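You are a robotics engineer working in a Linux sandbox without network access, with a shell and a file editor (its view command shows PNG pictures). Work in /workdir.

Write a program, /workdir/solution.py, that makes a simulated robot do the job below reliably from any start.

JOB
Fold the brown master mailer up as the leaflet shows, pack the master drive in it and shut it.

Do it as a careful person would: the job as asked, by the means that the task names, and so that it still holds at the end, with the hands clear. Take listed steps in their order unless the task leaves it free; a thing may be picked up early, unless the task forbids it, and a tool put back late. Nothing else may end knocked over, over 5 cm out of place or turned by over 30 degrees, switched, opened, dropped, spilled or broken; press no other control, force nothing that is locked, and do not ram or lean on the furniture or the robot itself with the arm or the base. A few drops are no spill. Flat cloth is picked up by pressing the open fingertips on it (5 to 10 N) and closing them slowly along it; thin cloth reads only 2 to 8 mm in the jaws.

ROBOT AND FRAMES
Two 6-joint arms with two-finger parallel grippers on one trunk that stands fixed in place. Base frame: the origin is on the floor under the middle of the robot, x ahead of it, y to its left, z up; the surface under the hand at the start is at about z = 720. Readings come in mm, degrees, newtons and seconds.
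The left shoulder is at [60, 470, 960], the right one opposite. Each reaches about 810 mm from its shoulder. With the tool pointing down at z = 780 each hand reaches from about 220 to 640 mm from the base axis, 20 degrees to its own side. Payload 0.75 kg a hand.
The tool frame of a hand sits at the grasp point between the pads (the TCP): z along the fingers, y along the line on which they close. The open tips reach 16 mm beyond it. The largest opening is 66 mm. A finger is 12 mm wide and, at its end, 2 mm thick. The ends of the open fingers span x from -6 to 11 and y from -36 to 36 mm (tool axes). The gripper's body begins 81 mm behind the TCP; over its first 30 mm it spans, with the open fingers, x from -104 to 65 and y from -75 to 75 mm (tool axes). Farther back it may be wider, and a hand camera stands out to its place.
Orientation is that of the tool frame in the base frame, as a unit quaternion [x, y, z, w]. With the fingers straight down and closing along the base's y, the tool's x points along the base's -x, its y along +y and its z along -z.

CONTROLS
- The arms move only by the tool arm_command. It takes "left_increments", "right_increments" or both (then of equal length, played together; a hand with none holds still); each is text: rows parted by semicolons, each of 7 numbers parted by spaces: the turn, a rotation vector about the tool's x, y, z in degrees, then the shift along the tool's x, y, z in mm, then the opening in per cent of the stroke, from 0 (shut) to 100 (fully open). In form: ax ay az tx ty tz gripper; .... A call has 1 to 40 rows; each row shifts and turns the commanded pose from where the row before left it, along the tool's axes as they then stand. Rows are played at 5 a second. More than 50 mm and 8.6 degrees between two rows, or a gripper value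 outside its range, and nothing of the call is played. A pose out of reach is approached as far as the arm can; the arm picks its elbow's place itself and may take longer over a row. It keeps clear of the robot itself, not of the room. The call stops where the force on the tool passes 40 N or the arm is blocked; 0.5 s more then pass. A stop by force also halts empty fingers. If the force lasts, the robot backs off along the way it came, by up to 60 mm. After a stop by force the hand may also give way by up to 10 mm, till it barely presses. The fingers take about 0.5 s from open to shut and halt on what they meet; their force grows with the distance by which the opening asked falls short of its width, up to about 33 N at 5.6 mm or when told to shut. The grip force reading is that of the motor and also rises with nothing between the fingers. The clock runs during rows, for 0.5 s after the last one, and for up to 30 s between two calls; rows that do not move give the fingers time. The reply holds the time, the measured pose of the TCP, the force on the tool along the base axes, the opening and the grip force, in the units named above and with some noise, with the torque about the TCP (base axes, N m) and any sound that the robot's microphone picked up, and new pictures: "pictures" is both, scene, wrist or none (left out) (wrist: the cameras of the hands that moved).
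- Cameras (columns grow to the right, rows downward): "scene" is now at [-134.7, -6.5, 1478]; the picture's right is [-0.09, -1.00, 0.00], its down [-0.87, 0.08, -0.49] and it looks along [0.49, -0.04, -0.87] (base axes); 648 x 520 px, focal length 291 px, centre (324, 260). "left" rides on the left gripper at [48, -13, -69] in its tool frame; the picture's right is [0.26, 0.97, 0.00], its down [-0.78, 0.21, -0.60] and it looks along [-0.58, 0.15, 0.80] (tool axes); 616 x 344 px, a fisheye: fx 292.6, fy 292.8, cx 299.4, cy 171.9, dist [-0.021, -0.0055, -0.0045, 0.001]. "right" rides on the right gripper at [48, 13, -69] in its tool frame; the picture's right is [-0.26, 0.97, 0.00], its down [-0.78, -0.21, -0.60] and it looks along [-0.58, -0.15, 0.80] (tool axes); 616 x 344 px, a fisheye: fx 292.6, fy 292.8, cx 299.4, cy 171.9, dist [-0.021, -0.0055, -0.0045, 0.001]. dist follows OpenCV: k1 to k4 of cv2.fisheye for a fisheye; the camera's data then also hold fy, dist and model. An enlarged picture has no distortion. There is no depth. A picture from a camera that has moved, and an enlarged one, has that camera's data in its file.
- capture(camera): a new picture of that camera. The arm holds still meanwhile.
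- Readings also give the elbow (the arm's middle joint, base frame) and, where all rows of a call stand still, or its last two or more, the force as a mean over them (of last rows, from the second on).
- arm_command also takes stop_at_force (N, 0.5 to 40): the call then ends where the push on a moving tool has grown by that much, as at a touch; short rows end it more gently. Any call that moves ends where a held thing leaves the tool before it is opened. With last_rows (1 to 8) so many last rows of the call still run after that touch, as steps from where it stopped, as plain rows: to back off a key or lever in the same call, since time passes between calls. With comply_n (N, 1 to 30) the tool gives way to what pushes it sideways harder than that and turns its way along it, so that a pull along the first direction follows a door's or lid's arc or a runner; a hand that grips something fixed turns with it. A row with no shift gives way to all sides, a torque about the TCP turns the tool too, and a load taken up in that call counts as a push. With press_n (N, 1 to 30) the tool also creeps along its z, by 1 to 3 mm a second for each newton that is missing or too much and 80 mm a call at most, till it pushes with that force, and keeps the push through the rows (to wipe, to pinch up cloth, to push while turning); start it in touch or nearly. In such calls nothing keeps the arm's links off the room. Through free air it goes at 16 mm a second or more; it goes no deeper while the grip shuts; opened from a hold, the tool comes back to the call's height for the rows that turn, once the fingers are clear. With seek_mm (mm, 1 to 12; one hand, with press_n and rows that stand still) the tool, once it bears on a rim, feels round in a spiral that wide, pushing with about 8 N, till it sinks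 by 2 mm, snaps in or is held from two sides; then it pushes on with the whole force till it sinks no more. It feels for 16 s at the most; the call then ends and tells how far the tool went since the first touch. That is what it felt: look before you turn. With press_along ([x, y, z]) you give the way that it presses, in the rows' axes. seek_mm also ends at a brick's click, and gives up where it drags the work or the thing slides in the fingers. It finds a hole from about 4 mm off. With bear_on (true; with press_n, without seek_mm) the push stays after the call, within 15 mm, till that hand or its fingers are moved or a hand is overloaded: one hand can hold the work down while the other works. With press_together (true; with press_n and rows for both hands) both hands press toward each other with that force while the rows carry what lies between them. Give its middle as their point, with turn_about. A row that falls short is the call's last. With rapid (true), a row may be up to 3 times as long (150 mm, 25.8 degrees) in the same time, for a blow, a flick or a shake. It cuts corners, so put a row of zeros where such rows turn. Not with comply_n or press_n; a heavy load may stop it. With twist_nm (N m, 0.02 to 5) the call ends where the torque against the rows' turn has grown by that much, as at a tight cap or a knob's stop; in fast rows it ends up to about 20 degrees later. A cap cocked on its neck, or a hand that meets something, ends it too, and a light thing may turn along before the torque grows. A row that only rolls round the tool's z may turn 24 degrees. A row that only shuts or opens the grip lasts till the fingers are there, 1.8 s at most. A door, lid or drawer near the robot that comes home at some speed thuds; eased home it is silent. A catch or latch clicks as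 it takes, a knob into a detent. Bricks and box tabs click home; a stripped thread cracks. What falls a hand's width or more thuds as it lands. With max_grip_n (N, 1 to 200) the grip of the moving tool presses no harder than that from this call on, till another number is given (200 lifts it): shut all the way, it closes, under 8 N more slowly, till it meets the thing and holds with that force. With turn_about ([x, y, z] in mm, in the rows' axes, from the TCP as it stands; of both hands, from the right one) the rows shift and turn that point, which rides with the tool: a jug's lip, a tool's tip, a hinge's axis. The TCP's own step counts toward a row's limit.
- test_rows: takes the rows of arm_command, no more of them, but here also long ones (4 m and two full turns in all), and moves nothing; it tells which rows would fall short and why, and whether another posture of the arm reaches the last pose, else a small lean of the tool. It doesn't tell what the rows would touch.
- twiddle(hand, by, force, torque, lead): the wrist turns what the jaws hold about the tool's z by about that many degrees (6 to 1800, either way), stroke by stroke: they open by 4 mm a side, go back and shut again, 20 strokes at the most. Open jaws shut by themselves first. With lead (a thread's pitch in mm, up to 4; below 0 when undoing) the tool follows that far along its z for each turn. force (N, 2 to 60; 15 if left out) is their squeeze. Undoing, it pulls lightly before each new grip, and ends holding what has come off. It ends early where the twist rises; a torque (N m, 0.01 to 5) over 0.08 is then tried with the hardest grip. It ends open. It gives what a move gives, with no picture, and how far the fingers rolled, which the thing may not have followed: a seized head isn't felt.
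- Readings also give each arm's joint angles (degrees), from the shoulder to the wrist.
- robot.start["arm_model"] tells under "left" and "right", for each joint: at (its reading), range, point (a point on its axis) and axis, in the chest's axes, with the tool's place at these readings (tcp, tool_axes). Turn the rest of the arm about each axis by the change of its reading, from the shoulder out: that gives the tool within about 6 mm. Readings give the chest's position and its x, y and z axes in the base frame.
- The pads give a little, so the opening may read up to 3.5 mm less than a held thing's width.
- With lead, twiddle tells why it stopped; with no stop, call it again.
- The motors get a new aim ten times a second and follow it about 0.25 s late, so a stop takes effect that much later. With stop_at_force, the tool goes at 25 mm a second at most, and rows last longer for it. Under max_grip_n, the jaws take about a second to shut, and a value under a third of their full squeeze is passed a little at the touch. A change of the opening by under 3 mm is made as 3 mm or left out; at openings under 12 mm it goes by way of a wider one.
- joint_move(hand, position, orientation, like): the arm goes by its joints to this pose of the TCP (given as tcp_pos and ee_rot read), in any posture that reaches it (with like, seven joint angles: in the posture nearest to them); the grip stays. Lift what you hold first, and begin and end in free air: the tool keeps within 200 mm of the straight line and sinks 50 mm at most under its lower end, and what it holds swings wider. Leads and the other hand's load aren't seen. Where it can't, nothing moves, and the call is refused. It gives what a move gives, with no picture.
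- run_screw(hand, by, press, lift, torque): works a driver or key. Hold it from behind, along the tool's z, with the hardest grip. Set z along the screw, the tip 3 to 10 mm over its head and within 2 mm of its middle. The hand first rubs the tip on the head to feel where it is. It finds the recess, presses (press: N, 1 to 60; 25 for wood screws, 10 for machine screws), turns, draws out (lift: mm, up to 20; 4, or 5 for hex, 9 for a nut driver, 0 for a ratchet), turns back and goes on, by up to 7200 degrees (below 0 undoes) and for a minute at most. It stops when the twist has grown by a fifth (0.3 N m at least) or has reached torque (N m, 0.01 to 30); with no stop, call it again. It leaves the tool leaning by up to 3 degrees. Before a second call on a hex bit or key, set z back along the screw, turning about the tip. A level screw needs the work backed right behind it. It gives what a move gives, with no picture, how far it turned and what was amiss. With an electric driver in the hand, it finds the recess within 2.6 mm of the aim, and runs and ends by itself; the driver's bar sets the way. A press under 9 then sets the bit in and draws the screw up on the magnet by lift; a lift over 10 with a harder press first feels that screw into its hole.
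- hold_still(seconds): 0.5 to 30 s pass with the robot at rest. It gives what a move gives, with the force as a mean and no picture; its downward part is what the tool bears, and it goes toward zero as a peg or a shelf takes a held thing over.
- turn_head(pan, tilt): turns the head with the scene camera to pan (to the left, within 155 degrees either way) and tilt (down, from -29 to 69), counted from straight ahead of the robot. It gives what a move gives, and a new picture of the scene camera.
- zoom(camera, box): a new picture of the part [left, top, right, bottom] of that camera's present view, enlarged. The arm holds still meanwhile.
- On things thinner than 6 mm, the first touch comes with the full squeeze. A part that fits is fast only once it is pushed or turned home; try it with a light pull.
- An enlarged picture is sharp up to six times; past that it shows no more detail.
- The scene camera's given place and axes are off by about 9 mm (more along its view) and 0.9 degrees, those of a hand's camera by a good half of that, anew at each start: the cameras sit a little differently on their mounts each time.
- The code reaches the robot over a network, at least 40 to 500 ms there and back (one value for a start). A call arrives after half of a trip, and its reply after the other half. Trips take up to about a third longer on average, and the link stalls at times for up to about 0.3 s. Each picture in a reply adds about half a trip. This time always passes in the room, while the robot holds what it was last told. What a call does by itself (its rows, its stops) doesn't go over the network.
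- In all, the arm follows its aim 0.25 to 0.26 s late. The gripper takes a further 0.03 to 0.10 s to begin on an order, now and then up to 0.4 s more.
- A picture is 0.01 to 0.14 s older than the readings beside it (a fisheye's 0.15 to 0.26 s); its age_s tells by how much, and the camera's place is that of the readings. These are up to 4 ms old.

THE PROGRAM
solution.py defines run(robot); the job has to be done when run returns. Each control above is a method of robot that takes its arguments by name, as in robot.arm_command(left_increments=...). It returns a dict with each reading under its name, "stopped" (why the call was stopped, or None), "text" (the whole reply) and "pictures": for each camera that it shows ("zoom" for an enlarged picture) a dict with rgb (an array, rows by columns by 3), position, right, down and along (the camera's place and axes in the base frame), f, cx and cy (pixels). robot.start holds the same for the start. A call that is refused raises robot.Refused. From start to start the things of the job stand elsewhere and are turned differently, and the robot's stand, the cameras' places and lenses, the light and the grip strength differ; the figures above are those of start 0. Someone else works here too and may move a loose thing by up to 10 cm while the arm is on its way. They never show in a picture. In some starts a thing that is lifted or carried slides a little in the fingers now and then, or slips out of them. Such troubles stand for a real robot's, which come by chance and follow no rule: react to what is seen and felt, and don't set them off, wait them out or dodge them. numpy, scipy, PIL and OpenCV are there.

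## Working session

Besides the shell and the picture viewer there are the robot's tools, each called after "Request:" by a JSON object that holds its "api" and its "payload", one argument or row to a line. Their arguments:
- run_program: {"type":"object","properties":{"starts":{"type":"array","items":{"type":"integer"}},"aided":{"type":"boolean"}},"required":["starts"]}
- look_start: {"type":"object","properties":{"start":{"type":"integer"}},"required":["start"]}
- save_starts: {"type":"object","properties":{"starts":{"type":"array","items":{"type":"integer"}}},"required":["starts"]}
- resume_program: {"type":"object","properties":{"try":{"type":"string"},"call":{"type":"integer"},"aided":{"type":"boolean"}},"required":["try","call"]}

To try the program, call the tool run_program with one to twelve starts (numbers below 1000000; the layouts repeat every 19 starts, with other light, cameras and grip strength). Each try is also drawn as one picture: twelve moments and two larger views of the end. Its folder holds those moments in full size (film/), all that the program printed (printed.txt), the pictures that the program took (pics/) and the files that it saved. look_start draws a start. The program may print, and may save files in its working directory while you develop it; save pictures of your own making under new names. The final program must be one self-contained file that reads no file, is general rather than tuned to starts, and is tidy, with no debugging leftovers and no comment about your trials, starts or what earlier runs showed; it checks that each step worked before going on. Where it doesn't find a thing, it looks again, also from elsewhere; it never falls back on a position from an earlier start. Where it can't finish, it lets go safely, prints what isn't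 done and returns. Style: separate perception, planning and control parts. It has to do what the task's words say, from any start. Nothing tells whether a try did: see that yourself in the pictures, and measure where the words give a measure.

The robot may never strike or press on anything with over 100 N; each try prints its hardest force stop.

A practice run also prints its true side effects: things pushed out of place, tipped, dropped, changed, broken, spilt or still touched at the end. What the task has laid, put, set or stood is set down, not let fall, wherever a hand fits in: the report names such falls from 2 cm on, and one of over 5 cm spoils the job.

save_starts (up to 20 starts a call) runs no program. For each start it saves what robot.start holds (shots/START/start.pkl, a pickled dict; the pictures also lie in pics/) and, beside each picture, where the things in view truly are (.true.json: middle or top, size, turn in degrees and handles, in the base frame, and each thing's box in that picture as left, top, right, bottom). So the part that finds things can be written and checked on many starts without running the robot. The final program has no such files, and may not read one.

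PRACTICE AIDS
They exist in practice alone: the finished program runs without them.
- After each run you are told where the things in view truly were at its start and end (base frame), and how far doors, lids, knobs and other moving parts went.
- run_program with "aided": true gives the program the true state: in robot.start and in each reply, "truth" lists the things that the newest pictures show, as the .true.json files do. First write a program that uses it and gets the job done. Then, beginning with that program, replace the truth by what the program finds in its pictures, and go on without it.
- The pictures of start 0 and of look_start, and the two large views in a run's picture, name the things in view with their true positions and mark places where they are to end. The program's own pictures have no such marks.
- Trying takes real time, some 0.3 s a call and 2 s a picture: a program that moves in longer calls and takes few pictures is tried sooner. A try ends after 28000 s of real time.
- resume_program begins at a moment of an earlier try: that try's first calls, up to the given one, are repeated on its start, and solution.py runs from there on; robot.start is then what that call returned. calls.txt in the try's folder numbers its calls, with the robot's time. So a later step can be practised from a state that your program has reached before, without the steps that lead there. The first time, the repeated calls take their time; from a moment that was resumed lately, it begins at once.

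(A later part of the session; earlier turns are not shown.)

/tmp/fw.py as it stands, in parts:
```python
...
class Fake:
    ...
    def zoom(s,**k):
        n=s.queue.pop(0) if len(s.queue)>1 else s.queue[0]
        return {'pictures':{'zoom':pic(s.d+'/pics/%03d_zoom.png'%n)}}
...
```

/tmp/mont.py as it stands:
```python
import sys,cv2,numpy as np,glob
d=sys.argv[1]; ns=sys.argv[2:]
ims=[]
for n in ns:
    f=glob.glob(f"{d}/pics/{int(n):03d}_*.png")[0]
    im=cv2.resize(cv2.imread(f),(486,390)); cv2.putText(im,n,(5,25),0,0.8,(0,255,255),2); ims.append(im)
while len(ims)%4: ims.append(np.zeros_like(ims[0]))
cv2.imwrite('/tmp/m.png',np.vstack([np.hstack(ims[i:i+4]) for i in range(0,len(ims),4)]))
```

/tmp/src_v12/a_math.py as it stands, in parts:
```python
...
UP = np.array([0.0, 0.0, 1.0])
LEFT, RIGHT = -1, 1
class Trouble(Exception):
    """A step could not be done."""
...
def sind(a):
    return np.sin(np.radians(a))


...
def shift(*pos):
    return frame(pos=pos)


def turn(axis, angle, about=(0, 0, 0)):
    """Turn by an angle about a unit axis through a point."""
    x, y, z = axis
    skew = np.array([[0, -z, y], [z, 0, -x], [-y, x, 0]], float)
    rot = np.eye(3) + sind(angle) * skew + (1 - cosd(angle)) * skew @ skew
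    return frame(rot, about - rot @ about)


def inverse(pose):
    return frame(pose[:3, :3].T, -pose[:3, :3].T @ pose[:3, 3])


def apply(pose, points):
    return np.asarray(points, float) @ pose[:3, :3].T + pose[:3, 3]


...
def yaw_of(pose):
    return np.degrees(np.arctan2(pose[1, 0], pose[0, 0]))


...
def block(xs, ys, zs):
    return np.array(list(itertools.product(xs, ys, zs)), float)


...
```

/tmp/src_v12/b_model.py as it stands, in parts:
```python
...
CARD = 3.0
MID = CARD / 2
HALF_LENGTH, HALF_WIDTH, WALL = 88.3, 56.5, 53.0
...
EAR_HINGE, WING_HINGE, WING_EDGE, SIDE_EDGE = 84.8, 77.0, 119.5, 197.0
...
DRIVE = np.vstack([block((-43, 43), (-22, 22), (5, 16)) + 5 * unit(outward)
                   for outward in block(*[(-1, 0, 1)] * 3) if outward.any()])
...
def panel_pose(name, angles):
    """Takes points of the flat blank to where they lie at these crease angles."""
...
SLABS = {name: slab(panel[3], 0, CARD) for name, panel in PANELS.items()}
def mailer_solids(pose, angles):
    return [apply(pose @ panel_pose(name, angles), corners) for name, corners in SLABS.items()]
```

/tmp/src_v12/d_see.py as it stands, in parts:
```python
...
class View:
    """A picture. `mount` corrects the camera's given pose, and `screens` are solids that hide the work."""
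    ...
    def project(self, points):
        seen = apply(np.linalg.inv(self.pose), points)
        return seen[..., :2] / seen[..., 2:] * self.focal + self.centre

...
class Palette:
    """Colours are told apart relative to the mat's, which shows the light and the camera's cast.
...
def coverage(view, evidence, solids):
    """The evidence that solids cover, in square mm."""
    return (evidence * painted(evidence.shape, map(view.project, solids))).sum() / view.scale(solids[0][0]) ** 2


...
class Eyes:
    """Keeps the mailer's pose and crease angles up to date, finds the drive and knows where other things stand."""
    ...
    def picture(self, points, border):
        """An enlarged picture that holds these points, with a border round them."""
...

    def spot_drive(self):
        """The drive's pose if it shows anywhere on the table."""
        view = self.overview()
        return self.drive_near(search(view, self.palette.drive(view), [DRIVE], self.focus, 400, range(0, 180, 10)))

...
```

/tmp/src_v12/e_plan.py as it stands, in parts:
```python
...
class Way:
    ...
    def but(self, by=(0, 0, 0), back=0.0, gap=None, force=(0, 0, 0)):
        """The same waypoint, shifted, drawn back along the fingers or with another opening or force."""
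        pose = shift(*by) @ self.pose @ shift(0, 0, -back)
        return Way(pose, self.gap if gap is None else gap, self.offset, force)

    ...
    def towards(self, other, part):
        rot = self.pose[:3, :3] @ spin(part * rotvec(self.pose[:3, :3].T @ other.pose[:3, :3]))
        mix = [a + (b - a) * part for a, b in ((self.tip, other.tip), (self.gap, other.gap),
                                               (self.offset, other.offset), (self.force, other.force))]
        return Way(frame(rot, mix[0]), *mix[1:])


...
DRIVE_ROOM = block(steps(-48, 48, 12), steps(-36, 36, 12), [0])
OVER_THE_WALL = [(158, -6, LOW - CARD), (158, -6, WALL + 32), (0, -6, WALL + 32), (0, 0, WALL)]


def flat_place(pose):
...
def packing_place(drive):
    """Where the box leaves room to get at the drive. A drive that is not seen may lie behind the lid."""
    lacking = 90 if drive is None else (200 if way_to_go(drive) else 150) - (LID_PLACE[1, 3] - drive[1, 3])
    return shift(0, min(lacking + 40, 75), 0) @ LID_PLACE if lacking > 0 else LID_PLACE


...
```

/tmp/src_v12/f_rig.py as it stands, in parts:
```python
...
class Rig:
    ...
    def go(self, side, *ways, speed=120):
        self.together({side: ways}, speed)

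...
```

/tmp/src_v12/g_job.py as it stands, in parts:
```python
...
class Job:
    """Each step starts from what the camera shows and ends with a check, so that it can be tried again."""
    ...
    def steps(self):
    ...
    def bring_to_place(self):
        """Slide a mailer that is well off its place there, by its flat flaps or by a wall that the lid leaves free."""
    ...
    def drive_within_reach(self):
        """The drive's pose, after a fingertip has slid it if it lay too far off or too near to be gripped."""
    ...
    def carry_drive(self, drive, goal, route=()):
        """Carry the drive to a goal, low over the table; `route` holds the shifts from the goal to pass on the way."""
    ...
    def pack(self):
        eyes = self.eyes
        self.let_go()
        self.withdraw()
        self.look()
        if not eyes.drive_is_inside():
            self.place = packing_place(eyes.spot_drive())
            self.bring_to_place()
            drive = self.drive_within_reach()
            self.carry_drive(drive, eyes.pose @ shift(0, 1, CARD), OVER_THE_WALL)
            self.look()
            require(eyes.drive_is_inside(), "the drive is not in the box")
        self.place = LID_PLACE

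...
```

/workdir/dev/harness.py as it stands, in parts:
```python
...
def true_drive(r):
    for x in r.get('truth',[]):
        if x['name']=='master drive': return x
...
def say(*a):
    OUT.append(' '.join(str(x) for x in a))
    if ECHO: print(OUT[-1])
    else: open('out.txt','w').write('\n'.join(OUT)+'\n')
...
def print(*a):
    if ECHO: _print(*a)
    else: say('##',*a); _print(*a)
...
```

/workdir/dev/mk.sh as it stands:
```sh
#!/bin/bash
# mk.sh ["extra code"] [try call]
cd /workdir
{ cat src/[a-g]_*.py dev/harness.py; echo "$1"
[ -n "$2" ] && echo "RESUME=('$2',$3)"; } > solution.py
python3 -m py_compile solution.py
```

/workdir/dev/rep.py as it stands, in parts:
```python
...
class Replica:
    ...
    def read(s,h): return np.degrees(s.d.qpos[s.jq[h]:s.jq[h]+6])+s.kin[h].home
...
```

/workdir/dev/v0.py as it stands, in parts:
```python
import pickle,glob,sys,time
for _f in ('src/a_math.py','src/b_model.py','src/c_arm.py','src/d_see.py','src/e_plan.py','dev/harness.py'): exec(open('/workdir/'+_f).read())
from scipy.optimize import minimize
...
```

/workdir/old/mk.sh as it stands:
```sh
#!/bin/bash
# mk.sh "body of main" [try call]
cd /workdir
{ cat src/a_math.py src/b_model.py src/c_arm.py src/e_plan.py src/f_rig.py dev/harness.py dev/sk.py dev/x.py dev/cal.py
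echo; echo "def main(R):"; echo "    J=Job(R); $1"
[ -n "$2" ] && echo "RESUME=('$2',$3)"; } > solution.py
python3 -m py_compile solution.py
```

View /tmp/ends.png

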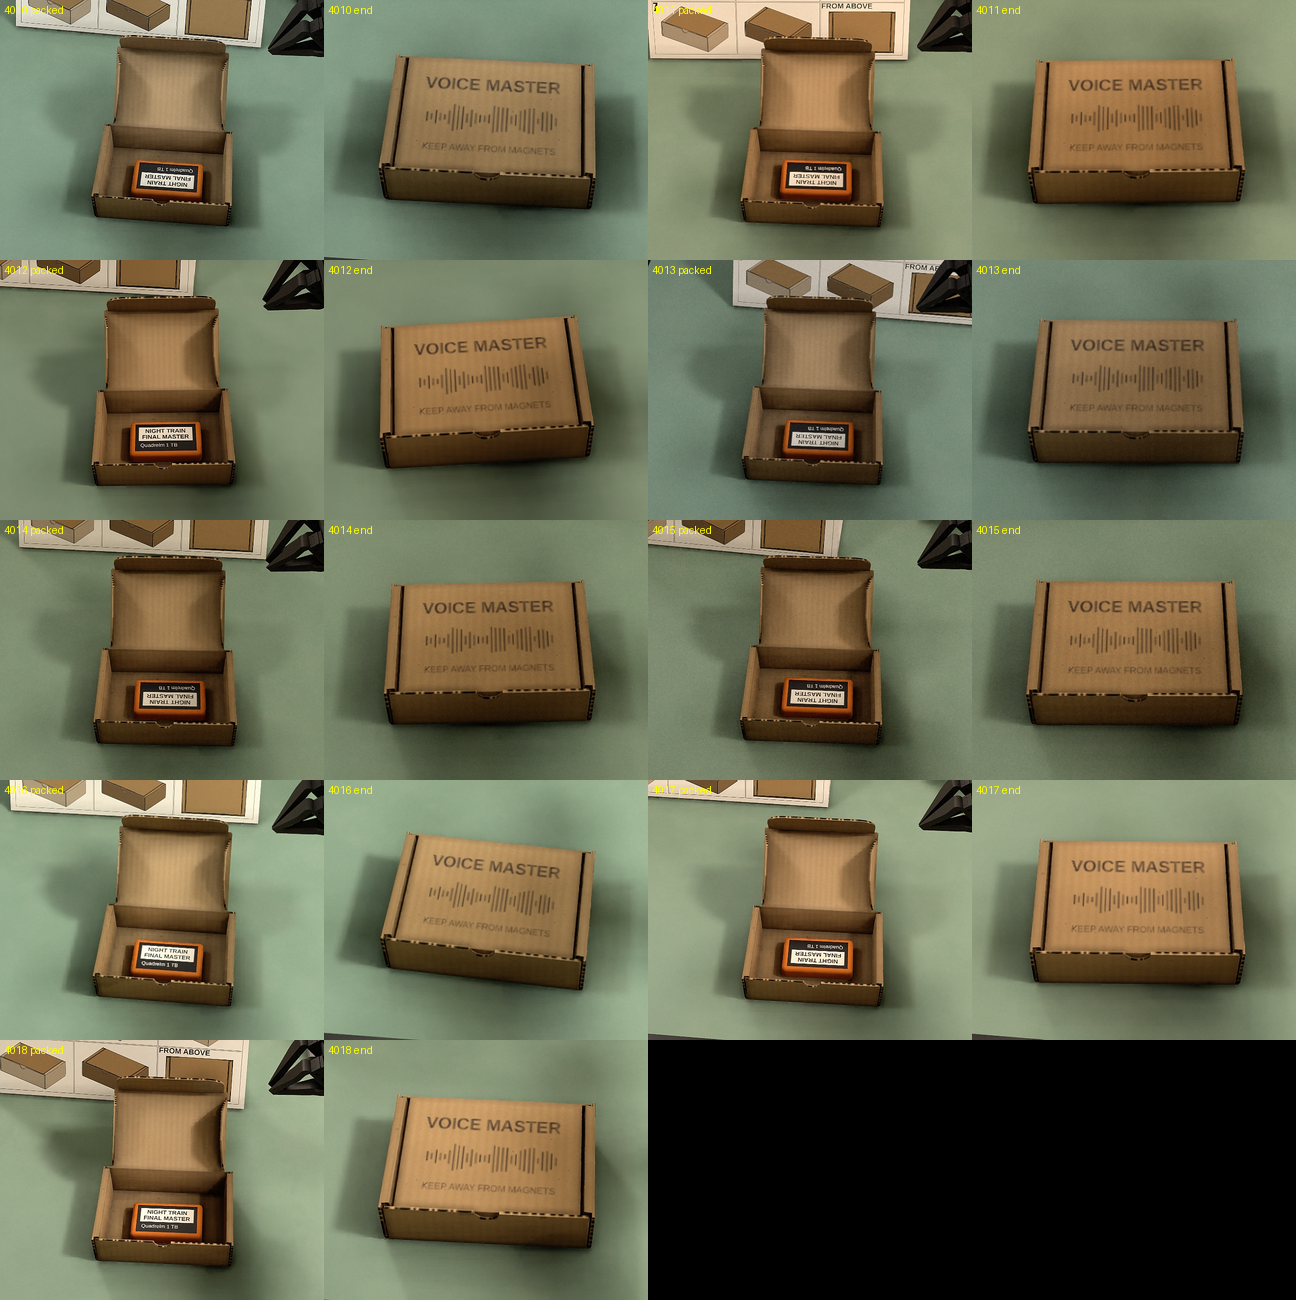

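```bash
cd /workdir; python3 /tmp/mont.py runs/067_start4012 36 42 60 67; cp /tmp/m.png /tmp/m1.png; python3 /tmp/mont.py runs/067_start4017 38 43 63 64; python3 -c "
import cv2,numpy as np
cv2.imwrite('/tmp/m.png',np.vstack([cv2.imread('/tmp/m1.png'),cv2.imread('/tmp/m.png')]))"
```

```text
(no output)
```

View /tmp/m.png

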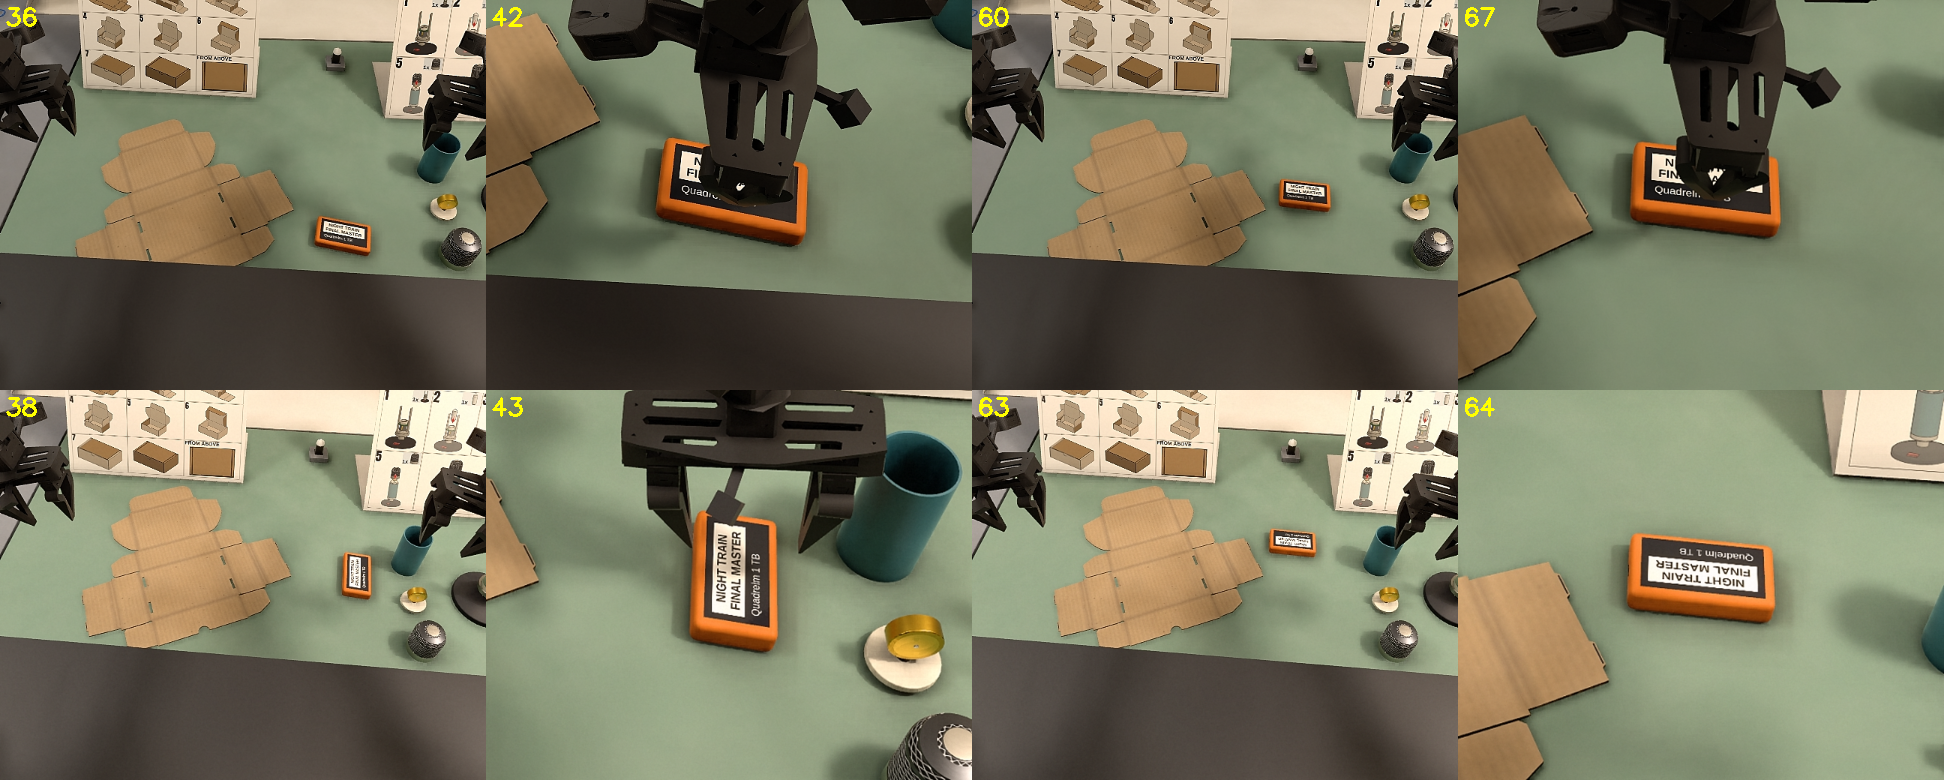

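```bash
cd /workdir; awk '/^213 /,/^232 /' runs/059_start3019/out.txt | cut -c1-150; cat > /tmp/fc.py <<'E'
_carry=Job.carry; NF=[0]
def _c(s,*path):
    if len(path)>2 and len(path)!=3 and NF[0]==0:
        NF[0]=1
        mid=path[0].towards(path[1],(158-DROP_U)/158)
        s.rig.go(RIGHT,path[0].but(gap=0),mid.but(gap=0),speed=100)
        s.rig.go(RIGHT,mid.but(gap=66),mid.but(gap=66))
        s.rig.go(RIGHT,mid.but(gap=66,by=40*UP))
        r=s.rig.robot.zoom(camera='scene',box=[200,150,480,375]); say('   DROPPED',true_drive(r))
        raise Trouble('injected slip')
    _carry(s,*path)
Job.carry=_c
LAST=12
E
```

```text
(no output)
```

```bash
cd /workdir; grep -nE "carry|grip_drive|set_down|drive " runs/059_start3019/out.txt | tail -14 | cut -c1-150
```

```text
30:   drive 493.5 -120.8 -90 ([487.0, -119.0, 730.0], 89.0, 0)
207:   drive None ([487.0, -119.0, 730.0], 89.0, 0)
208:   drive 494.2 -121.2 90 ([487.0, -119.0, 730.0], 89.0, 0)
209:   drive 494.2 -121.2 90 ([487.0, -119.0, 730.0], 89.0, 0)
210:219 549 carry_drive |r 170 141 120 e 1 -1 1 F -4 4 -0 o66 
211:220 550 carry_drive |r 170 140 52 e 1 -2 -3 F 0 -1 -1 o66 
212:   drive 494.1 -121.1 -90 ([487.0, -119.0, 730.0], 89.0, 0)
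213:222 552 grip_drive |r 169 142 9 e 0 0 -0 F -2 2 -1 o66 
214:223 554 grip_drive |r 169 143 9 e 0 1 -0 F -4 4 -3 o51 
215:224 556 carry |r 161 0 25 e 2 -1 -2 F 5 -2 3 o51 
217:226 561 carry |r 4 6 25 e 3 1 -4 F 0 0 -1 o51 
218:227 563 set_down (349 51 -90) |r 4 10 12 e 1 3 -1 F -4 2 -8 o51 
219:228 566 set_down (343 51 -90) |r 3 15 119 e 0 0 1 F 2 0 1 o50 
222:   drive 352.9 45.6 -90 ([348.0, 47.0, 733.0], -90.0, 0)
```

```bash
cd /workdir; dev/mk.sh "$(cat /tmp/fc.py; echo DROP_U=68)" 059_start3019 225
```

```text
(no output)
```

Request:
{"api": "resume_program", "payload": {
  "try": "059_start3019",
  "call": 225,
  "aided": true
}}

```text
start 3019: the program ran to its end; ended at 690 s after 90 calls; force stops 0; side effects: master drive was let fall 3 cm into its place; picture: runs/068_start3019/film.png
truly, at the start (base frame, mm): brown master mailer middle [249.0, 205.0, 721.0], turned -124.0 degrees; master drive middle [384.0, -76.0, 730.0], turned -141.0 degrees; brown master mailer inside top [252.0, 203.0, 723.0], turned -124.0 degrees; brown master mailer right lid wing middle [333.0, 33.0, 721.0], turned to 0.0 degrees (shut 90.0, open 0.0); brown master mailer right back ear middle [256.0, 69.0, 721.0], turned to 0.0 degrees (shut 90.0, open 0.0); brown master mailer right wall top middle [168.0, 85.0, 721.0], turned to 0.0 degrees (shut 90.0, open 0.0); brown master mailer right outer wall middle [185.0, 109.0, 721.0], turned to -0.0 degrees (shut 90.0, open 0.0); brown master mailer right inner wall middle [152.0, 60.0, 721.0], turned to 0.0 degrees (shut 90.0, open 0.0); brown master mailer lid middle [386.0, 114.0, 721.0], turned to -0.0 degrees (shut 90.0, open 0.0); brown master mailer back wall middle [318.0, 159.0, 721.0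], turned to -0.0 degrees (shut 90.0, open 0.0); brown master mailer tuck flap middle [450.0, 71.0, 721.0], turned to -0.0 degrees (shut 90.0, open 0.0); brown master mailer left inner wall middle [345.0, 350.0, 721.0], turned to 0.0 degrees (shut 90.0, open 0.0); brown master mailer left wall top middle [329.0, 326.0, 721.0], turned to 0.0 degrees (shut 90.0, open 0.0); brown master mailer left front ear middle [242.0, 342.0, 721.0], turned to -0.0 degrees (shut 90.0, open 0.0); brown master mailer left outer wall middle [313.0, 301.0, 721.0], turned to -0.0 degrees (shut 90.0, open 0.0); brown master mailer left lid wing middle [440.0, 193.0, 721.0], turned to 0.0 degrees (shut 90.0, open 0.0)
truly, at the end (base frame, mm): brown master mailer middle [353.0, 119.0, 721.0], turned -91.0 degrees; master drive middle [342.0, 60.0, 766.0], turned -91.0 degrees; brown master mailer inside top [357.0, 119.0, 723.0], turned -91.0 degrees; microphone grille middle [220.0, -295.0, 753.0], turned -90.0 degrees; microphone sleeve middle [400.0, -295.0, 768.0], turned -90.0 degrees; brown master mailer left lid wing middle [435.0, 192.0, 829.0], turned to 98.9 degrees (shut 90.0, open 0.0); brown master mailer left wall top middle [354.0, 204.0, 775.0], turned to 80.4 degrees (shut 90.0, open 0.0); microphone capsule middle [310.0, -295.0, 745.0], turned -90.0 degrees; brown master mailer left front ear middle [323.0, 205.0, 747.0], turned to 89.5 degrees (shut 90.0, open 0.0); brown master mailer left outer wall middle [354.0, 208.0, 748.0], turned to 89.5 degrees (shut 90.0, open 0.0); brown master mailer left inner wall middle [354.0, 201.0, 750.0], turned to 98.7 degrees (shut 90.0, open 0.0); brown master mailer left back ear middle [387.0, 204.0, 747.0], turned to 89.5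 degrees (shut 90.0, open 0.0); brown master mailer tuck flap middle [474.0, 117.0, 877.0], turned to 66.1 degrees (shut 90.0, open 0.0); valve microphone chassis middle [330.0, -435.0, 796.0], turned -90.0 degrees; brown master mailer lid middle [447.0, 118.0, 816.0], turned to -41.0 degrees (shut 90.0, open 0.0); brown master mailer front wall middle [297.0, 120.0, 748.0], turned to 90.2 degrees (shut 90.0, open 0.0)
truly, parts that move: brown master mailer right lid wing turns from 90 (shut) to 0 (open) degrees: 0 at the start, 0 to 172 on the way, 98.9 at the end; brown master mailer right back ear turns from 90 (shut) to 0 (open) degrees: 0 at the start, -19.4 to 158.4 on the way, 89.5 at the end; brown master mailer right wall top turns from 90 (shut) to 0 (open) degrees: 0 at the start, -10.3 to 97.7 on the way, 81.1 at the end; brown master mailer right outer wall turns from 90 (shut) to 0 (open) degrees: -0 at the start, -0 to 90.5 on the way, 89.5 at the end; brown master mailer right inner wall turns from 90 (shut) to 0 (open) degrees: 0 at the start, -7.7 to 100 on the way, 98 at the end; brown master mailer lid turns from 90 (shut) to 0 (open) degrees: -0 at the start, -75.5 to 24.1 on the way, -41 at the end; brown master mailer back wall turns from 90 (shut) to 0 (open) degrees: -0 at the start, -0.1 to 151.6 on the way, 89.2 at the end; brown master mailer tuck flap turns from 90 (shut) to 0 (open) degrees: -0 at the start, -0.4 to 117.8 on the way, 66.1 at the end
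packing the drive: injected slip
packing the drive: the drive has moved
packing the drive: the drive is not in sight
packing the drive: the drive is not in sight
Not done: packing the drive
```

```bash
cd /workdir; awk '/^226 /,0' runs/068_start3019/out.txt | sed 's/DROPPED.*centre/DROPPED/' | cut -c1-200; ls runs/068_start3019/pics | grep png | tr '\n' ' '
```

```text
226 582 _c |r 71 -3 94 e 2 -3 -3 F -4 3 1 o51 
227 585 _c |r 71 -3 94 e 2 -2 -4 F 1 0 -1 o66 
228 586 _c |r 68 -1 140 e -1 -1 3 F 0 1 1 o66 
   DROPPED': [342.0, -14.0, 767.0], 'size': [96.0, 54.0, 21.0], 'yaw': -90.0, 'tilt': 52, 'foot_top_z': [723.0, 812.0]}
## packing the drive: injected slip
230 587 draw_back |l -270 -40 248 e 2 2 8 F 0 0 -0 o66 
231 589 draw_back |l -285 -42 289 e 0 0 1 F 0 1 2 o66 
232 590 rise |l -285 -42 290 e 0 0 1 F -1 0 2 o66 
233 591 withdraw |l -270 -43 241 e 2 -1 1 F -1 0 -2 o66 
234 592 draw_back |r 67 -1 143 e -2 -1 5 F 1 -1 2 o66 
235 594 draw_back |r 68 -9 188 e -1 1 1 F 1 0 3 o66 
236 596 rise (353 48 -90) |r 170 -13 189 e 2 -3 2 F 3 -2 1 o66 
237 601 withdraw (352 48 -90) |r 308 -45 240 e 0 -2 -0 F 2 -3 -1 o66 
   see 238 sh 0.89 d(1.0 4.3 0.5) 
239 602 withdraw |l -270 -43 239 e 3 -2 -1 F 1 1 -1 o66 |r 309 -46 240 e 1 -3 -0 F 2 -3 -1 o66 
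   see 240 sh 0.89 d(1.0 4.3 0.5) 
   drive None ([342.0, -14.0, 767.0], -90.0, 52)
   drive None ([342.0, -14.0, 767.0], -90.0, 52)
244 605 withdraw |l -270 -43 239 e 3 -2 -1 F 0 0 -1 o66 |r 309 -47 240 e 1 -3 -0 F 1 -2 -0 o66 
245 609 steady |l -144 -38 127 e 0 0 2 F 0 -1 -2 o40 |r 191 -28 133 e 0 -4 3 F 0 -1 -1 o0 
   see 246 sh 0.87 d(1.0 4.4 0.6) 
247 614 steady (353 45 -90) |l -87 1 37 e 0 2 0 F 1 1 -5 o8 
   see 248 sh 0.85 d(0.8 4.6 0.5) 
249 617 slide (354 117 -91) |l -87 0 38 e 3 0 1 F -3 -2 1 o8 
250 618 slide (353 118 -91) |l -87 0 38 e 2 0 1 F -3 -1 -2 o8 
251 622 let_go (353 119 -91) li=99 |l -146 -38 126 e 1 -2 1 F -2 -1 1 o36 
252 626 withdraw |l -199 -44 242 e 1 2 2 F -1 -1 2 o66 |r 381 -35 243 e 2 1 3 F 0 -1 1 o66 
   see 253 sh 0.88 d(1.1 4.1 0.5) 
   drive None ([341.0, 58.0, 767.0], 89.0, 52)
256 628 turn 
   drive 366.3 51.3 -2 ([341.0, 58.0, 767.0], 89.0, 52)
259 634 carry_drive |r 67 11 117 e -1 -3 1 F -6 2 -0 o66 
260 636 carry_drive |r 68 13 48 e 0 -1 -3 F 0 1 -2 o66 
   drive None ([342.0, 60.0, 766.0], 89.0, 50)
## packing the drive: the drive has moved
262 638 draw_back |l -198 -43 245 e 2 3 5 F -1 -1 1 o66 
263 639 draw_back |l -214 -44 290 e -1 2 2 F 0 0 2 o66 
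264 640 rise |l -214 -44 291 e -1 2 2 F 0 -1 2 o66 
265 641 withdraw |l -202 -44 243 e -1 2 3 F 0 0 -1 o66 
266 642 draw_back |r 69 13 46 e 1 -1 -5 F -1 0 -1 o66 
267 644 draw_back |r 67 -14 90 e 0 -1 -2 F 6 -2 3 o66 
268 646 rise |r 239 -10 149 e -1 2 -1 F 4 -1 1 o66 
269 650 withdraw |r 379 -38 241 e 0 -1 1 F 2 -2 -0 o66 
270 651 turn 
   see 271 sh 0.89 d(0.9 4.0 0.4) 
272 653 withdraw |l -201 -45 241 e -1 1 1 F 1 -1 -0 o66 |r 379 -39 241 e 0 -2 1 F 1 -2 1 o66 
   see 273 sh 0.89 d(0.9 4.0 0.4) 
   drive None ([342.0, 60.0, 766.0], 89.0, 50)
   drive None ([342.0, 60.0, 766.0], 89.0, 50)
   drive None ([342.0, 60.0, 766.0], 89.0, 50)
279 656 turn 
   drive None ([342.0, 60.0, 766.0], 89.0, 50)
282 659 turn 
   drive None ([342.0, 60.0, 766.0], 89.0, 50)
## packing the drive: the drive is not in sight
285 661 draw_back |l -201 -46 240 e -1 0 0 F 1 1 -0 o66 
286 663 draw_back |l -213 -47 291 e 0 0 3 F 0 0 2 o66 
287 664 rise |l -213 -47 292 e 0 0 3 F 1 -1 2 o66 
288 665 withdraw |l -197 -47 242 e 3 -1 2 F 1 0 -1 o66 
289 666 draw_back |r 380 -40 241 e 1 -3 1 F 1 -1 1 o66 
290 668 draw_back |r 393 -36 289 e 0 0 0 F 1 0 3 o66 
291 669 rise |r 393 -36 289 e 0 0 1 F 0 0 3 o66 
292 670 withdraw |r 378 -38 240 e -1 -1 0 F -1 -1 -1 o66 
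293 671 turn 
   see 294 sh 0.88 d(0.8 3.9 0.4) 
295 673 withdraw |l -197 -47 240 e 3 -1 0 F 1 1 -0 o66 |r 378 -39 240 e -1 -2 -0 F 0 0 -1 o66 
   see 296 sh 0.88 d(0.9 3.9 0.4) 
   drive None ([342.0, 60.0, 766.0], 89.0, 50)
   drive None ([342.0, 60.0, 766.0], 89.0, 50)
   drive None ([342.0, 60.0, 766.0], 89.0, 50)
302 676 turn 
   drive None ([342.0, 60.0, 766.0], 89.0, 50)
305 679 turn 
   drive None ([342.0, 60.0, 766.0], 89.0, 50)
## packing the drive: the drive is not in sight
308 681 draw_back |l -197 -48 239 e 4 -2 -1 F 0 0 -0 o66 
309 683 draw_back |l -213 -46 290 e 0 0 2 F 0 0 1 o66 
310 684 rise |l -213 -46 290 e 0 0 2 F 1 0 2 o66 
311 685 withdraw |l -200 -46 242 e 1 0 2 F 0 0 -2 o66 
312 686 draw_back |r 378 -40 238 e -1 -3 -2 F 0 0 -0 o66 
313 688 draw_back |r 393 -38 289 e 0 -1 1 F 0 -1 2 o66 
314 689 rise |r 393 -38 289 e 0 -1 1 F 0 0 2 o66 
315 690 withdraw |r 380 -38 240 e 0 -1 -0 F 0 0 -1 o66 
## Not done: packing the drive
269_zoom.png 274_zoom.png 283_zoom.png 285_zoom.png 286_zoom.png 287_zoom.png 288_zoom.png 291_zoom.png 294_zoom.png 299_zoom.png 300_zoom.png 301_zoom.png 302_scene.png 303_zoom.png 304_zoom.png 307_zoom.png 316_scene.png 317_zoom.png 319_zoom.png 320_zoom.png 321_zoom.png 322_zoom.png 323_zoom.png 324_zoom.png 325_scene.png 326_zoom.png 327_zoom.png 328_scene.png 329_zoom.png 330_zoom.png 339_scene.png 340_zoom.png 342_zoom.png 343_zoom.png 344_zoom.png 345_zoom.png 346_zoom.png 347_zoom.png 348_scene.png 349_zoom.png 350_zoom.png 351_scene.png 352_zoom.png 353_zoom.png 
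```

```bash
cd /workdir; python3 /tmp/mont.py runs/068_start3019 274 283 286 307
```

```text
(no output)
```

View /tmp/m.png

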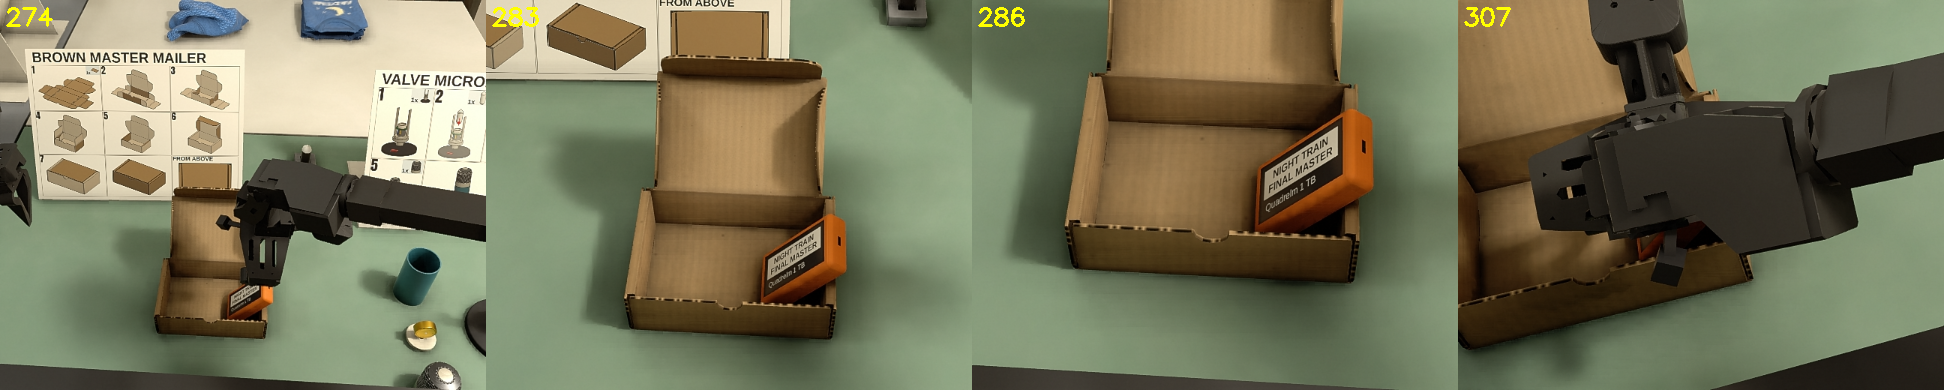

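```bash
cd /workdir; python3 - <<'E'
import re
def sub(f,a,b):
    s=open(f).read(); assert s.count(a)==1,(f,a); open(f,'w').write(s.replace(a,b))
sub('src/b_model.py','''    return [apply(pose @ panel_pose(name, angles), corners) for name, corners in SLABS.items()]
''','''    return [apply(pose @ panel_pose(name, angles), corners) for name, corners in SLABS.items()]


def propped(tilt, v, yaw):
    """The pose of a drive that leans on the right side wall: from inside if the tilt is positive, else from outside."""
    inside = np.sign(tilt)
    on_edge = shift(EAR_HINGE - 3.5 * inside, v, WALL + CARD) @ turn(UP, yaw) @ turn((0, -1, 0), tilt)
    return on_edge @ shift(46 * inside - (WALL + MID) / sind(tilt), 0, 0)
''')
sub('src/d_see.py','''    def spot_drive(self):''','''    def propped_drive(self):
        """The drive's pose if it leans on the wall over which it is carried, as it may after a slip."""
        view = self.picture(apply(self.pose, (HALF_LENGTH, 0, WALL)), 130)
        evidence = self.palette.drive(view)

        def solids(x):
            return [apply(self.pose @ propped(*x), DRIVE)]

        guess = max(block(np.r_[-85:-30:5, 35:90:5], steps(-28, 28, 4), [0]),
                    key=lambda x: coverage(view, evidence, solids(x)))
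        x, share = fit_outline(view, evidence, lambda x: solids(guess + x), [4, 4, 5], (6, 3), 3)
        return self.pose @ propped(*guess + x) if share > 0.55 else None

    def spot_drive(self):''')
sub('src/e_plan.py','''(0, -6, WALL + 32), (0, 0, WALL)]
''','''(0, -6, WALL + 32), (0, 0, WALL)]
OFF_THE_WALL = [(EAR_HINGE, -6, WALL + 32), *OVER_THE_WALL[2:]]
''')
sub('src/g_job.py','''            self.place = packing_place(eyes.spot_drive())
            self.bring_to_place()
            drive = self.drive_within_reach()
            self.carry_drive(drive, eyes.pose @ shift(0, 1, CARD), OVER_THE_WALL)
''','''            drive, route = eyes.propped_drive(), OFF_THE_WALL
            if drive is None:
                self.place = packing_place(eyes.spot_drive())
                self.bring_to_place()
                drive, route = self.drive_within_reach(), OVER_THE_WALL
            self.carry_drive(drive, eyes.pose @ shift(0, 1, CARD), route)
''')
E
cat > /tmp/pp.py <<'E'
import sys,glob,pickle
src=''.join(open(f).read() for f in sorted(glob.glob('/workdir/src/[a-g]_*.py'))); exec(src)
np.set_printoptions(precision=1,suppress=True,linewidth=200)
def load(d): return pickle.load(open(d+'/rec.pkl','rb')),pickle.load(open(d+'/looks.pkl','rb'))
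def trial(log,L,n,draw=None):
    l=[l for l in L if l['i']<=n][-1]; r=log[n][2]; p=r['pictures']['zoom']
    e=Eyes(None,lambda:[]); e.pose,e.angles=l['out'][:2]; e.palette=Palette.__new__(Palette); vars(e.palette).update(l['pal'])
    v=View(p,l['mount'],l['screens']); e.picture=lambda *a:v
    global fit_outline
    f=fit_outline; got=[]
    def g(*a):
        got.append(f(*a)); return got[-1]
    fit_outline=g; d=e.propped_drive(); fit_outline=f
    t=[x for x in r.get('truth',[]) if x['name']=='master drive']
    print(n,'share %.2f'%got[-1][1],None if d is None else (apply(inverse(e.pose)@d,(0,0,10.5)),'tilt %.0f'%np.degrees(np.arcsin(d[2,0]))),'true',t and (apply(inverse(l['P']),t[0]['centre']),t[0]['tilt'],t[0]['yaw']))
    return e,d,v
if __name__=='__main__':
    log,L=load('runs/068_start3019'); ims=[]
    for n in (241,274,297,216):
        if log[n][0]=='zoom':
            e,d,v=trial(log,L,n); im=log[n][2]['pictures']['zoom']['rgb'][...,::-1].copy()
            if d is not None: cv2.polylines(im,[cv2.convexHull(v.project(apply(d,DRIVE)).astype(np.int32))],True,(255,255,0),1)
            ims.append(im)
    cv2.imwrite('/tmp/m.png',np.hstack(ims[:3]))
E
python3 /tmp/pp.py
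```

```text
241 share 0.77 (array([60.2, -8.5, 44.9]), 'tilt 54') true (array([ 62. , -10.7,  47. ]), 52, -90.0)
274 share 0.64 (array([58.8, -8.9, 44.2]), 'tilt 52') true (array([ 59.2, -10. ,  46. ]), 50, -91.0)
297 share 0.62 (array([58.8, -9.1, 44.2]), 'tilt 52') true (array([ 59.2, -10. ,  46. ]), 50, -91.0)
216 share 0.00 None true (array([167.1, 135. ,  10. ]), 0, -91.0)
```

View /tmp/m.png

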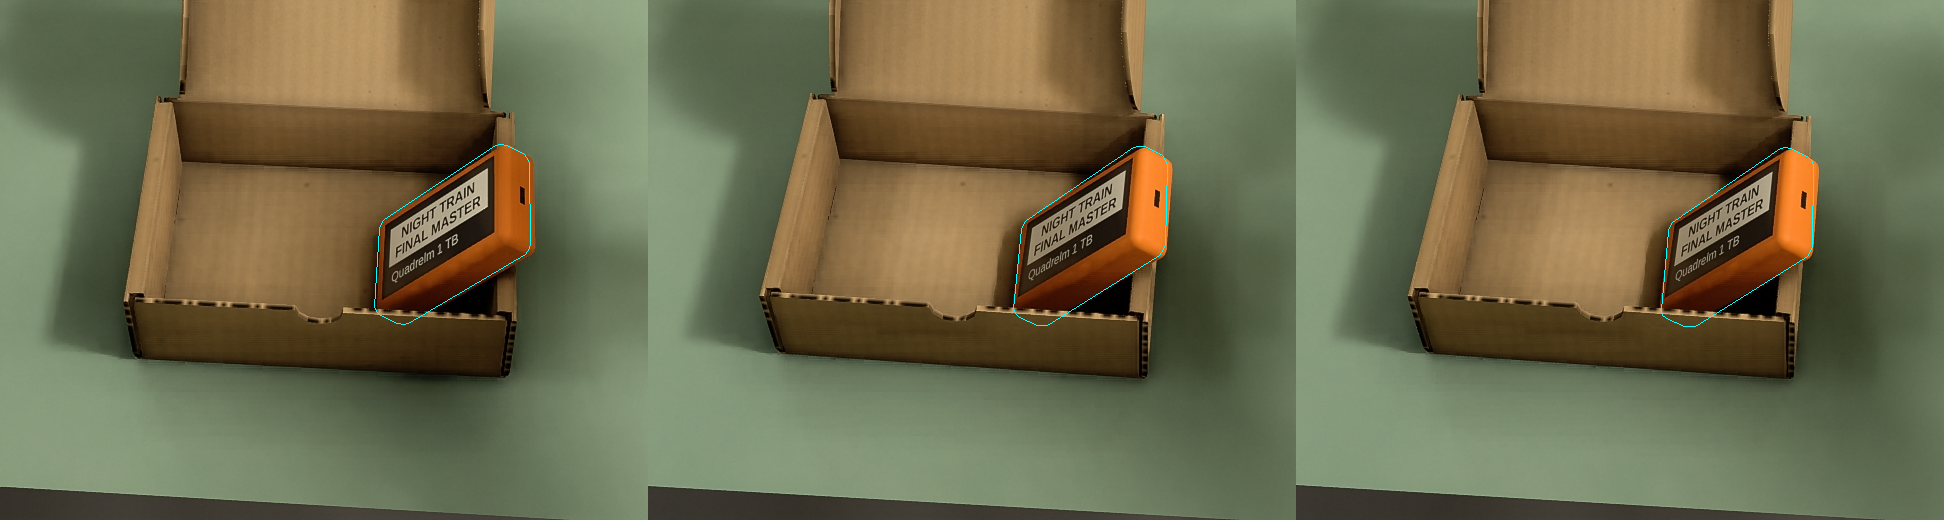

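```bash
cd /workdir; sed -i 's/EAR_HINGE - 3.5 \* inside/EAR_HINGE - 2.5 * inside/; s/shift(46 \* inside/shift(47 * inside/' src/b_model.py; python3 /tmp/pp.py; dev/mk.sh "$(cat /tmp/fc.py; echo DROP_U=68)" 068_start3019 237
```

```text
241 share 0.79 (array([60.9, -8.6, 45.3]), 'tilt 53') true (array([ 62. , -10.7,  47. ]), 52, -90.0)
274 share 0.80 (array([58.9, -8.2, 44.3]), 'tilt 50') true (array([ 59.2, -10. ,  46. ]), 50, -91.0)
297 share 0.80 (array([58.9, -8.3, 44.3]), 'tilt 50') true (array([ 59.2, -10. ,  46. ]), 50, -91.0)
216 share 0.00 None true (array([167.1, 135. ,  10. ]), 0, -91.0)
```

Request:
{"api": "resume_program", "payload": {
  "try": "068_start3019",
  "call": 237,
  "aided": true
}}

```text
start 3019: the program crashed; ended at 601 s after 0 calls; force stops 0; side effects: master drive was let fall 3 cm into its place; picture: runs/069_start3019/film.png
truly, at the start (base frame, mm): brown master mailer middle [249.0, 205.0, 721.0], turned -124.0 degrees; master drive middle [384.0, -76.0, 730.0], turned -141.0 degrees; brown master mailer inside top [252.0, 203.0, 723.0], turned -124.0 degrees; brown master mailer right lid wing middle [333.0, 33.0, 721.0], turned to 0.0 degrees (shut 90.0, open 0.0); brown master mailer right back ear middle [256.0, 69.0, 721.0], turned to 0.0 degrees (shut 90.0, open 0.0); brown master mailer right wall top middle [168.0, 85.0, 721.0], turned to 0.0 degrees (shut 90.0, open 0.0); brown master mailer right outer wall middle [185.0, 109.0, 721.0], turned to -0.0 degrees (shut 90.0, open 0.0); brown master mailer right inner wall middle [152.0, 60.0, 721.0], turned to 0.0 degrees (shut 90.0, open 0.0); brown master mailer lid middle [386.0, 114.0, 721.0], turned to -0.0 degrees (shut 90.0, open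 0.0); brown master mailer back wall middle [318.0, 159.0, 721.0], turned to -0.0 degrees (shut 90.0, open 0.0); brown master mailer tuck flap middle [450.0, 71.0, 721.0], turned to -0.0 degrees (shut 90.0, open 0.0); brown master mailer left inner wall middle [345.0, 350.0, 721.0], turned to 0.0 degrees (shut 90.0, open 0.0); brown master mailer left wall top middle [329.0, 326.0, 721.0], turned to 0.0 degrees (shut 90.0, open 0.0); brown master mailer left front ear middle [242.0, 342.0, 721.0], turned to -0.0 degrees (shut 90.0, open 0.0); brown master mailer left outer wall middle [313.0, 301.0, 721.0], turned to -0.0 degrees (shut 90.0, open 0.0); brown master mailer left lid wing middle [440.0, 193.0, 721.0], turned to 0.0 degrees (shut 90.0, open 0.0)
truly, at the end (base frame, mm): brown master mailer middle [352.0, 48.0, 721.0], turned -90.0 degrees; master drive middle [342.0, -14.0, 767.0], turned -90.0 degrees; brown master mailer inside top [356.0, 48.0, 723.0], turned -90.0 degrees; microphone grille middle [220.0, -295.0, 753.0], turned -90.0 degrees; microphone sleeve middle [400.0, -295.0, 768.0], turned -90.0 degrees; microphone capsule middle [310.0, -295.0, 745.0], turned -90.0 degrees; brown master mailer left lid wing middle [433.0, 122.0, 829.0], turned to 99.0 degrees (shut 90.0, open 0.0); brown master mailer left wall top middle [352.0, 133.0, 775.0], turned to 79.9 degrees (shut 90.0, open 0.0); valve microphone chassis middle [330.0, -435.0, 796.0], turned -90.0 degrees; brown master mailer left outer wall middle [352.0, 137.0, 748.0], turned to 89.6 degrees (shut 90.0, open 0.0); brown master mailer left inner wall middle [352.0, 129.0, 750.0], turned to 99.2 degrees (shut 90.0, open 0.0); brown master mailer left back ear middle [384.0,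 133.0, 747.0], turned to 89.5 degrees (shut 90.0, open 0.0); brown master mailer right wall top middle [353.0, -37.0, 775.0], turned to 81.1 degrees (shut 90.0, open 0.0); brown master mailer right lid wing middle [433.0, -26.0, 829.0], turned to 98.9 degrees (shut 90.0, open 0.0); brown master mailer right outer wall middle [353.0, -40.0, 748.0], turned to 89.5 degrees (shut 90.0, open 0.0); brown master mailer right inner wall middle [353.0, -33.0, 750.0], turned to 98.0 degrees (shut 90.0, open 0.0)
truly, parts that move: brown master mailer right lid wing turns from 90 (shut) to 0 (open) degrees: 0 at the start, 0 to 99 on the way, 98.9 at the end; brown master mailer right back ear turns from 90 (shut) to 0 (open) degrees: 0 at the start, 0 to 89.5 on the way, 89.5 at the end; brown master mailer right wall top turns from 90 (shut) to 0 (open) degrees: 0 at the start, 0 to 81.1 on the way, 81.1 at the end; brown master mailer right outer wall turns from 90 (shut) to 0 (open) degrees: -0 at the start, -0 to 89.5 on the way, 89.5 at the end; brown master mailer right inner wall turns from 90 (shut) to 0 (open) degrees: 0 at the start, 0 to 98.2 on the way, 98 at the end; brown master mailer lid turns from 90 (shut) to 0 (open) degrees: -0 at the start, -41 to -0 on the way, -41 at the end; brown master mailer back wall turns from 90 (shut) to 0 (open) degrees: -0 at the start, -0 to 89.1 on the way, 89.1 at the end; brown master mailer tuck flap turns from 90 (shut) to 0 (open) degrees: -0 at the start, -0 to 66.1 on the way, 66.1 at the end
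Traceback (most recent call last):
  File "solution.py", line 2060, in run
    try: _run(R)
         ~~~~^^^
  File "solution.py", line 1947, in run
    if not job.attempt(name, step):
           ~~~~~~~~~~~^^^^^^^^^^^^
  File "solution.py", line 1402, in attempt
    step()
    ~~~~^^
  File "solution.py", line 1905, in pack
    drive, route = self.drive_within_reach(), OVER_THE_WALL
                   ~~~~~~~~~~~~~~~~~~~~~~~^^
  File "solution.py", line 1594, in drive_within_reach
    drive = eyes.find_drive()
  File "solution.py", line 767, in find_drive
    return self.looking_round(self.spot_drive, "the drive is not in sight")
           ~~~~~~~~~~~~~~~~~~^^^^^^^^^^^^^^^^^^^^^^^^^^^^^^^^^^^^^^^^^^^^^^
  File "solution.py", line 595, in looking_round
    found = find()
  File "solution.py", line 764, in spot_drive
    return self.drive_near(search(view, self.palette.drive(view), [DRIVE], self.focus, 400, range(0, 180, 10)))
           ~~~~~~~~~~~~~~~^^^^^^^^^^^^^^^^^^^^^^^^^^^^^^^^^^^^^^^^^^^^^^^^^^^^^^^^^^^^^^^^^^^^^^^^^^^^^^^^^^^^^
  File "solution.py", line 2035, in drive_near
    p=_Eyes.drive_near(s,guess,height); d=true_drive(s.robot._log[-1][2])
  File "solution.py", line 739, in drive_near
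    view = self.picture(guess[:3, 3], 130)
  File "solution.py", line 620, in picture
    reply = self.robot.zoom(camera="scene", box=np.r_[middle - half, middle + half].round().astype(int).tolist())
  File "solution.py", line 2006, in f
    assert s._old[i][0]==name,(i,name,s._old[i][0]); r=s._old[i][2]
           ^^^^^^^^^^^^^^^^^^
AssertionError: (219, 'zoom', 'arm_command')
```

```bash
cd /workdir; awk '/^237 /,0' runs/069_start3019/out.txt | sed 's/DROPPED.*centre/DROPPED/' | grep -vE "draw_back|rise|withdraw" | cut -c1-200; ls runs/069_start3019/pics | grep png | tr '\n' ' '
```

```text
ls: cannot access 'runs/069_start3019/pics': No such file or directory
```

```bash
cd /workdir; cat >> /tmp/fc.py <<'E'
_pd=Eyes.propped_drive
def _p(s):
    if NF[0]==0: return None
    d=_pd(s); t=true_drive(s.robot._log[-1][2])
    say('   propped',None if d is None else (apply(d,(0,0,10.5)),np.degrees(np.arcsin(d[2,0])).round(),yaw_of(d).round()),t and (t['centre'],t['tilt'],t['yaw'])); return d
Eyes.propped_drive=_p
E
dev/mk.sh "$(cat /tmp/fc.py; echo DROP_U=68)" 068_start3019 237
```

```text
(no output)
```

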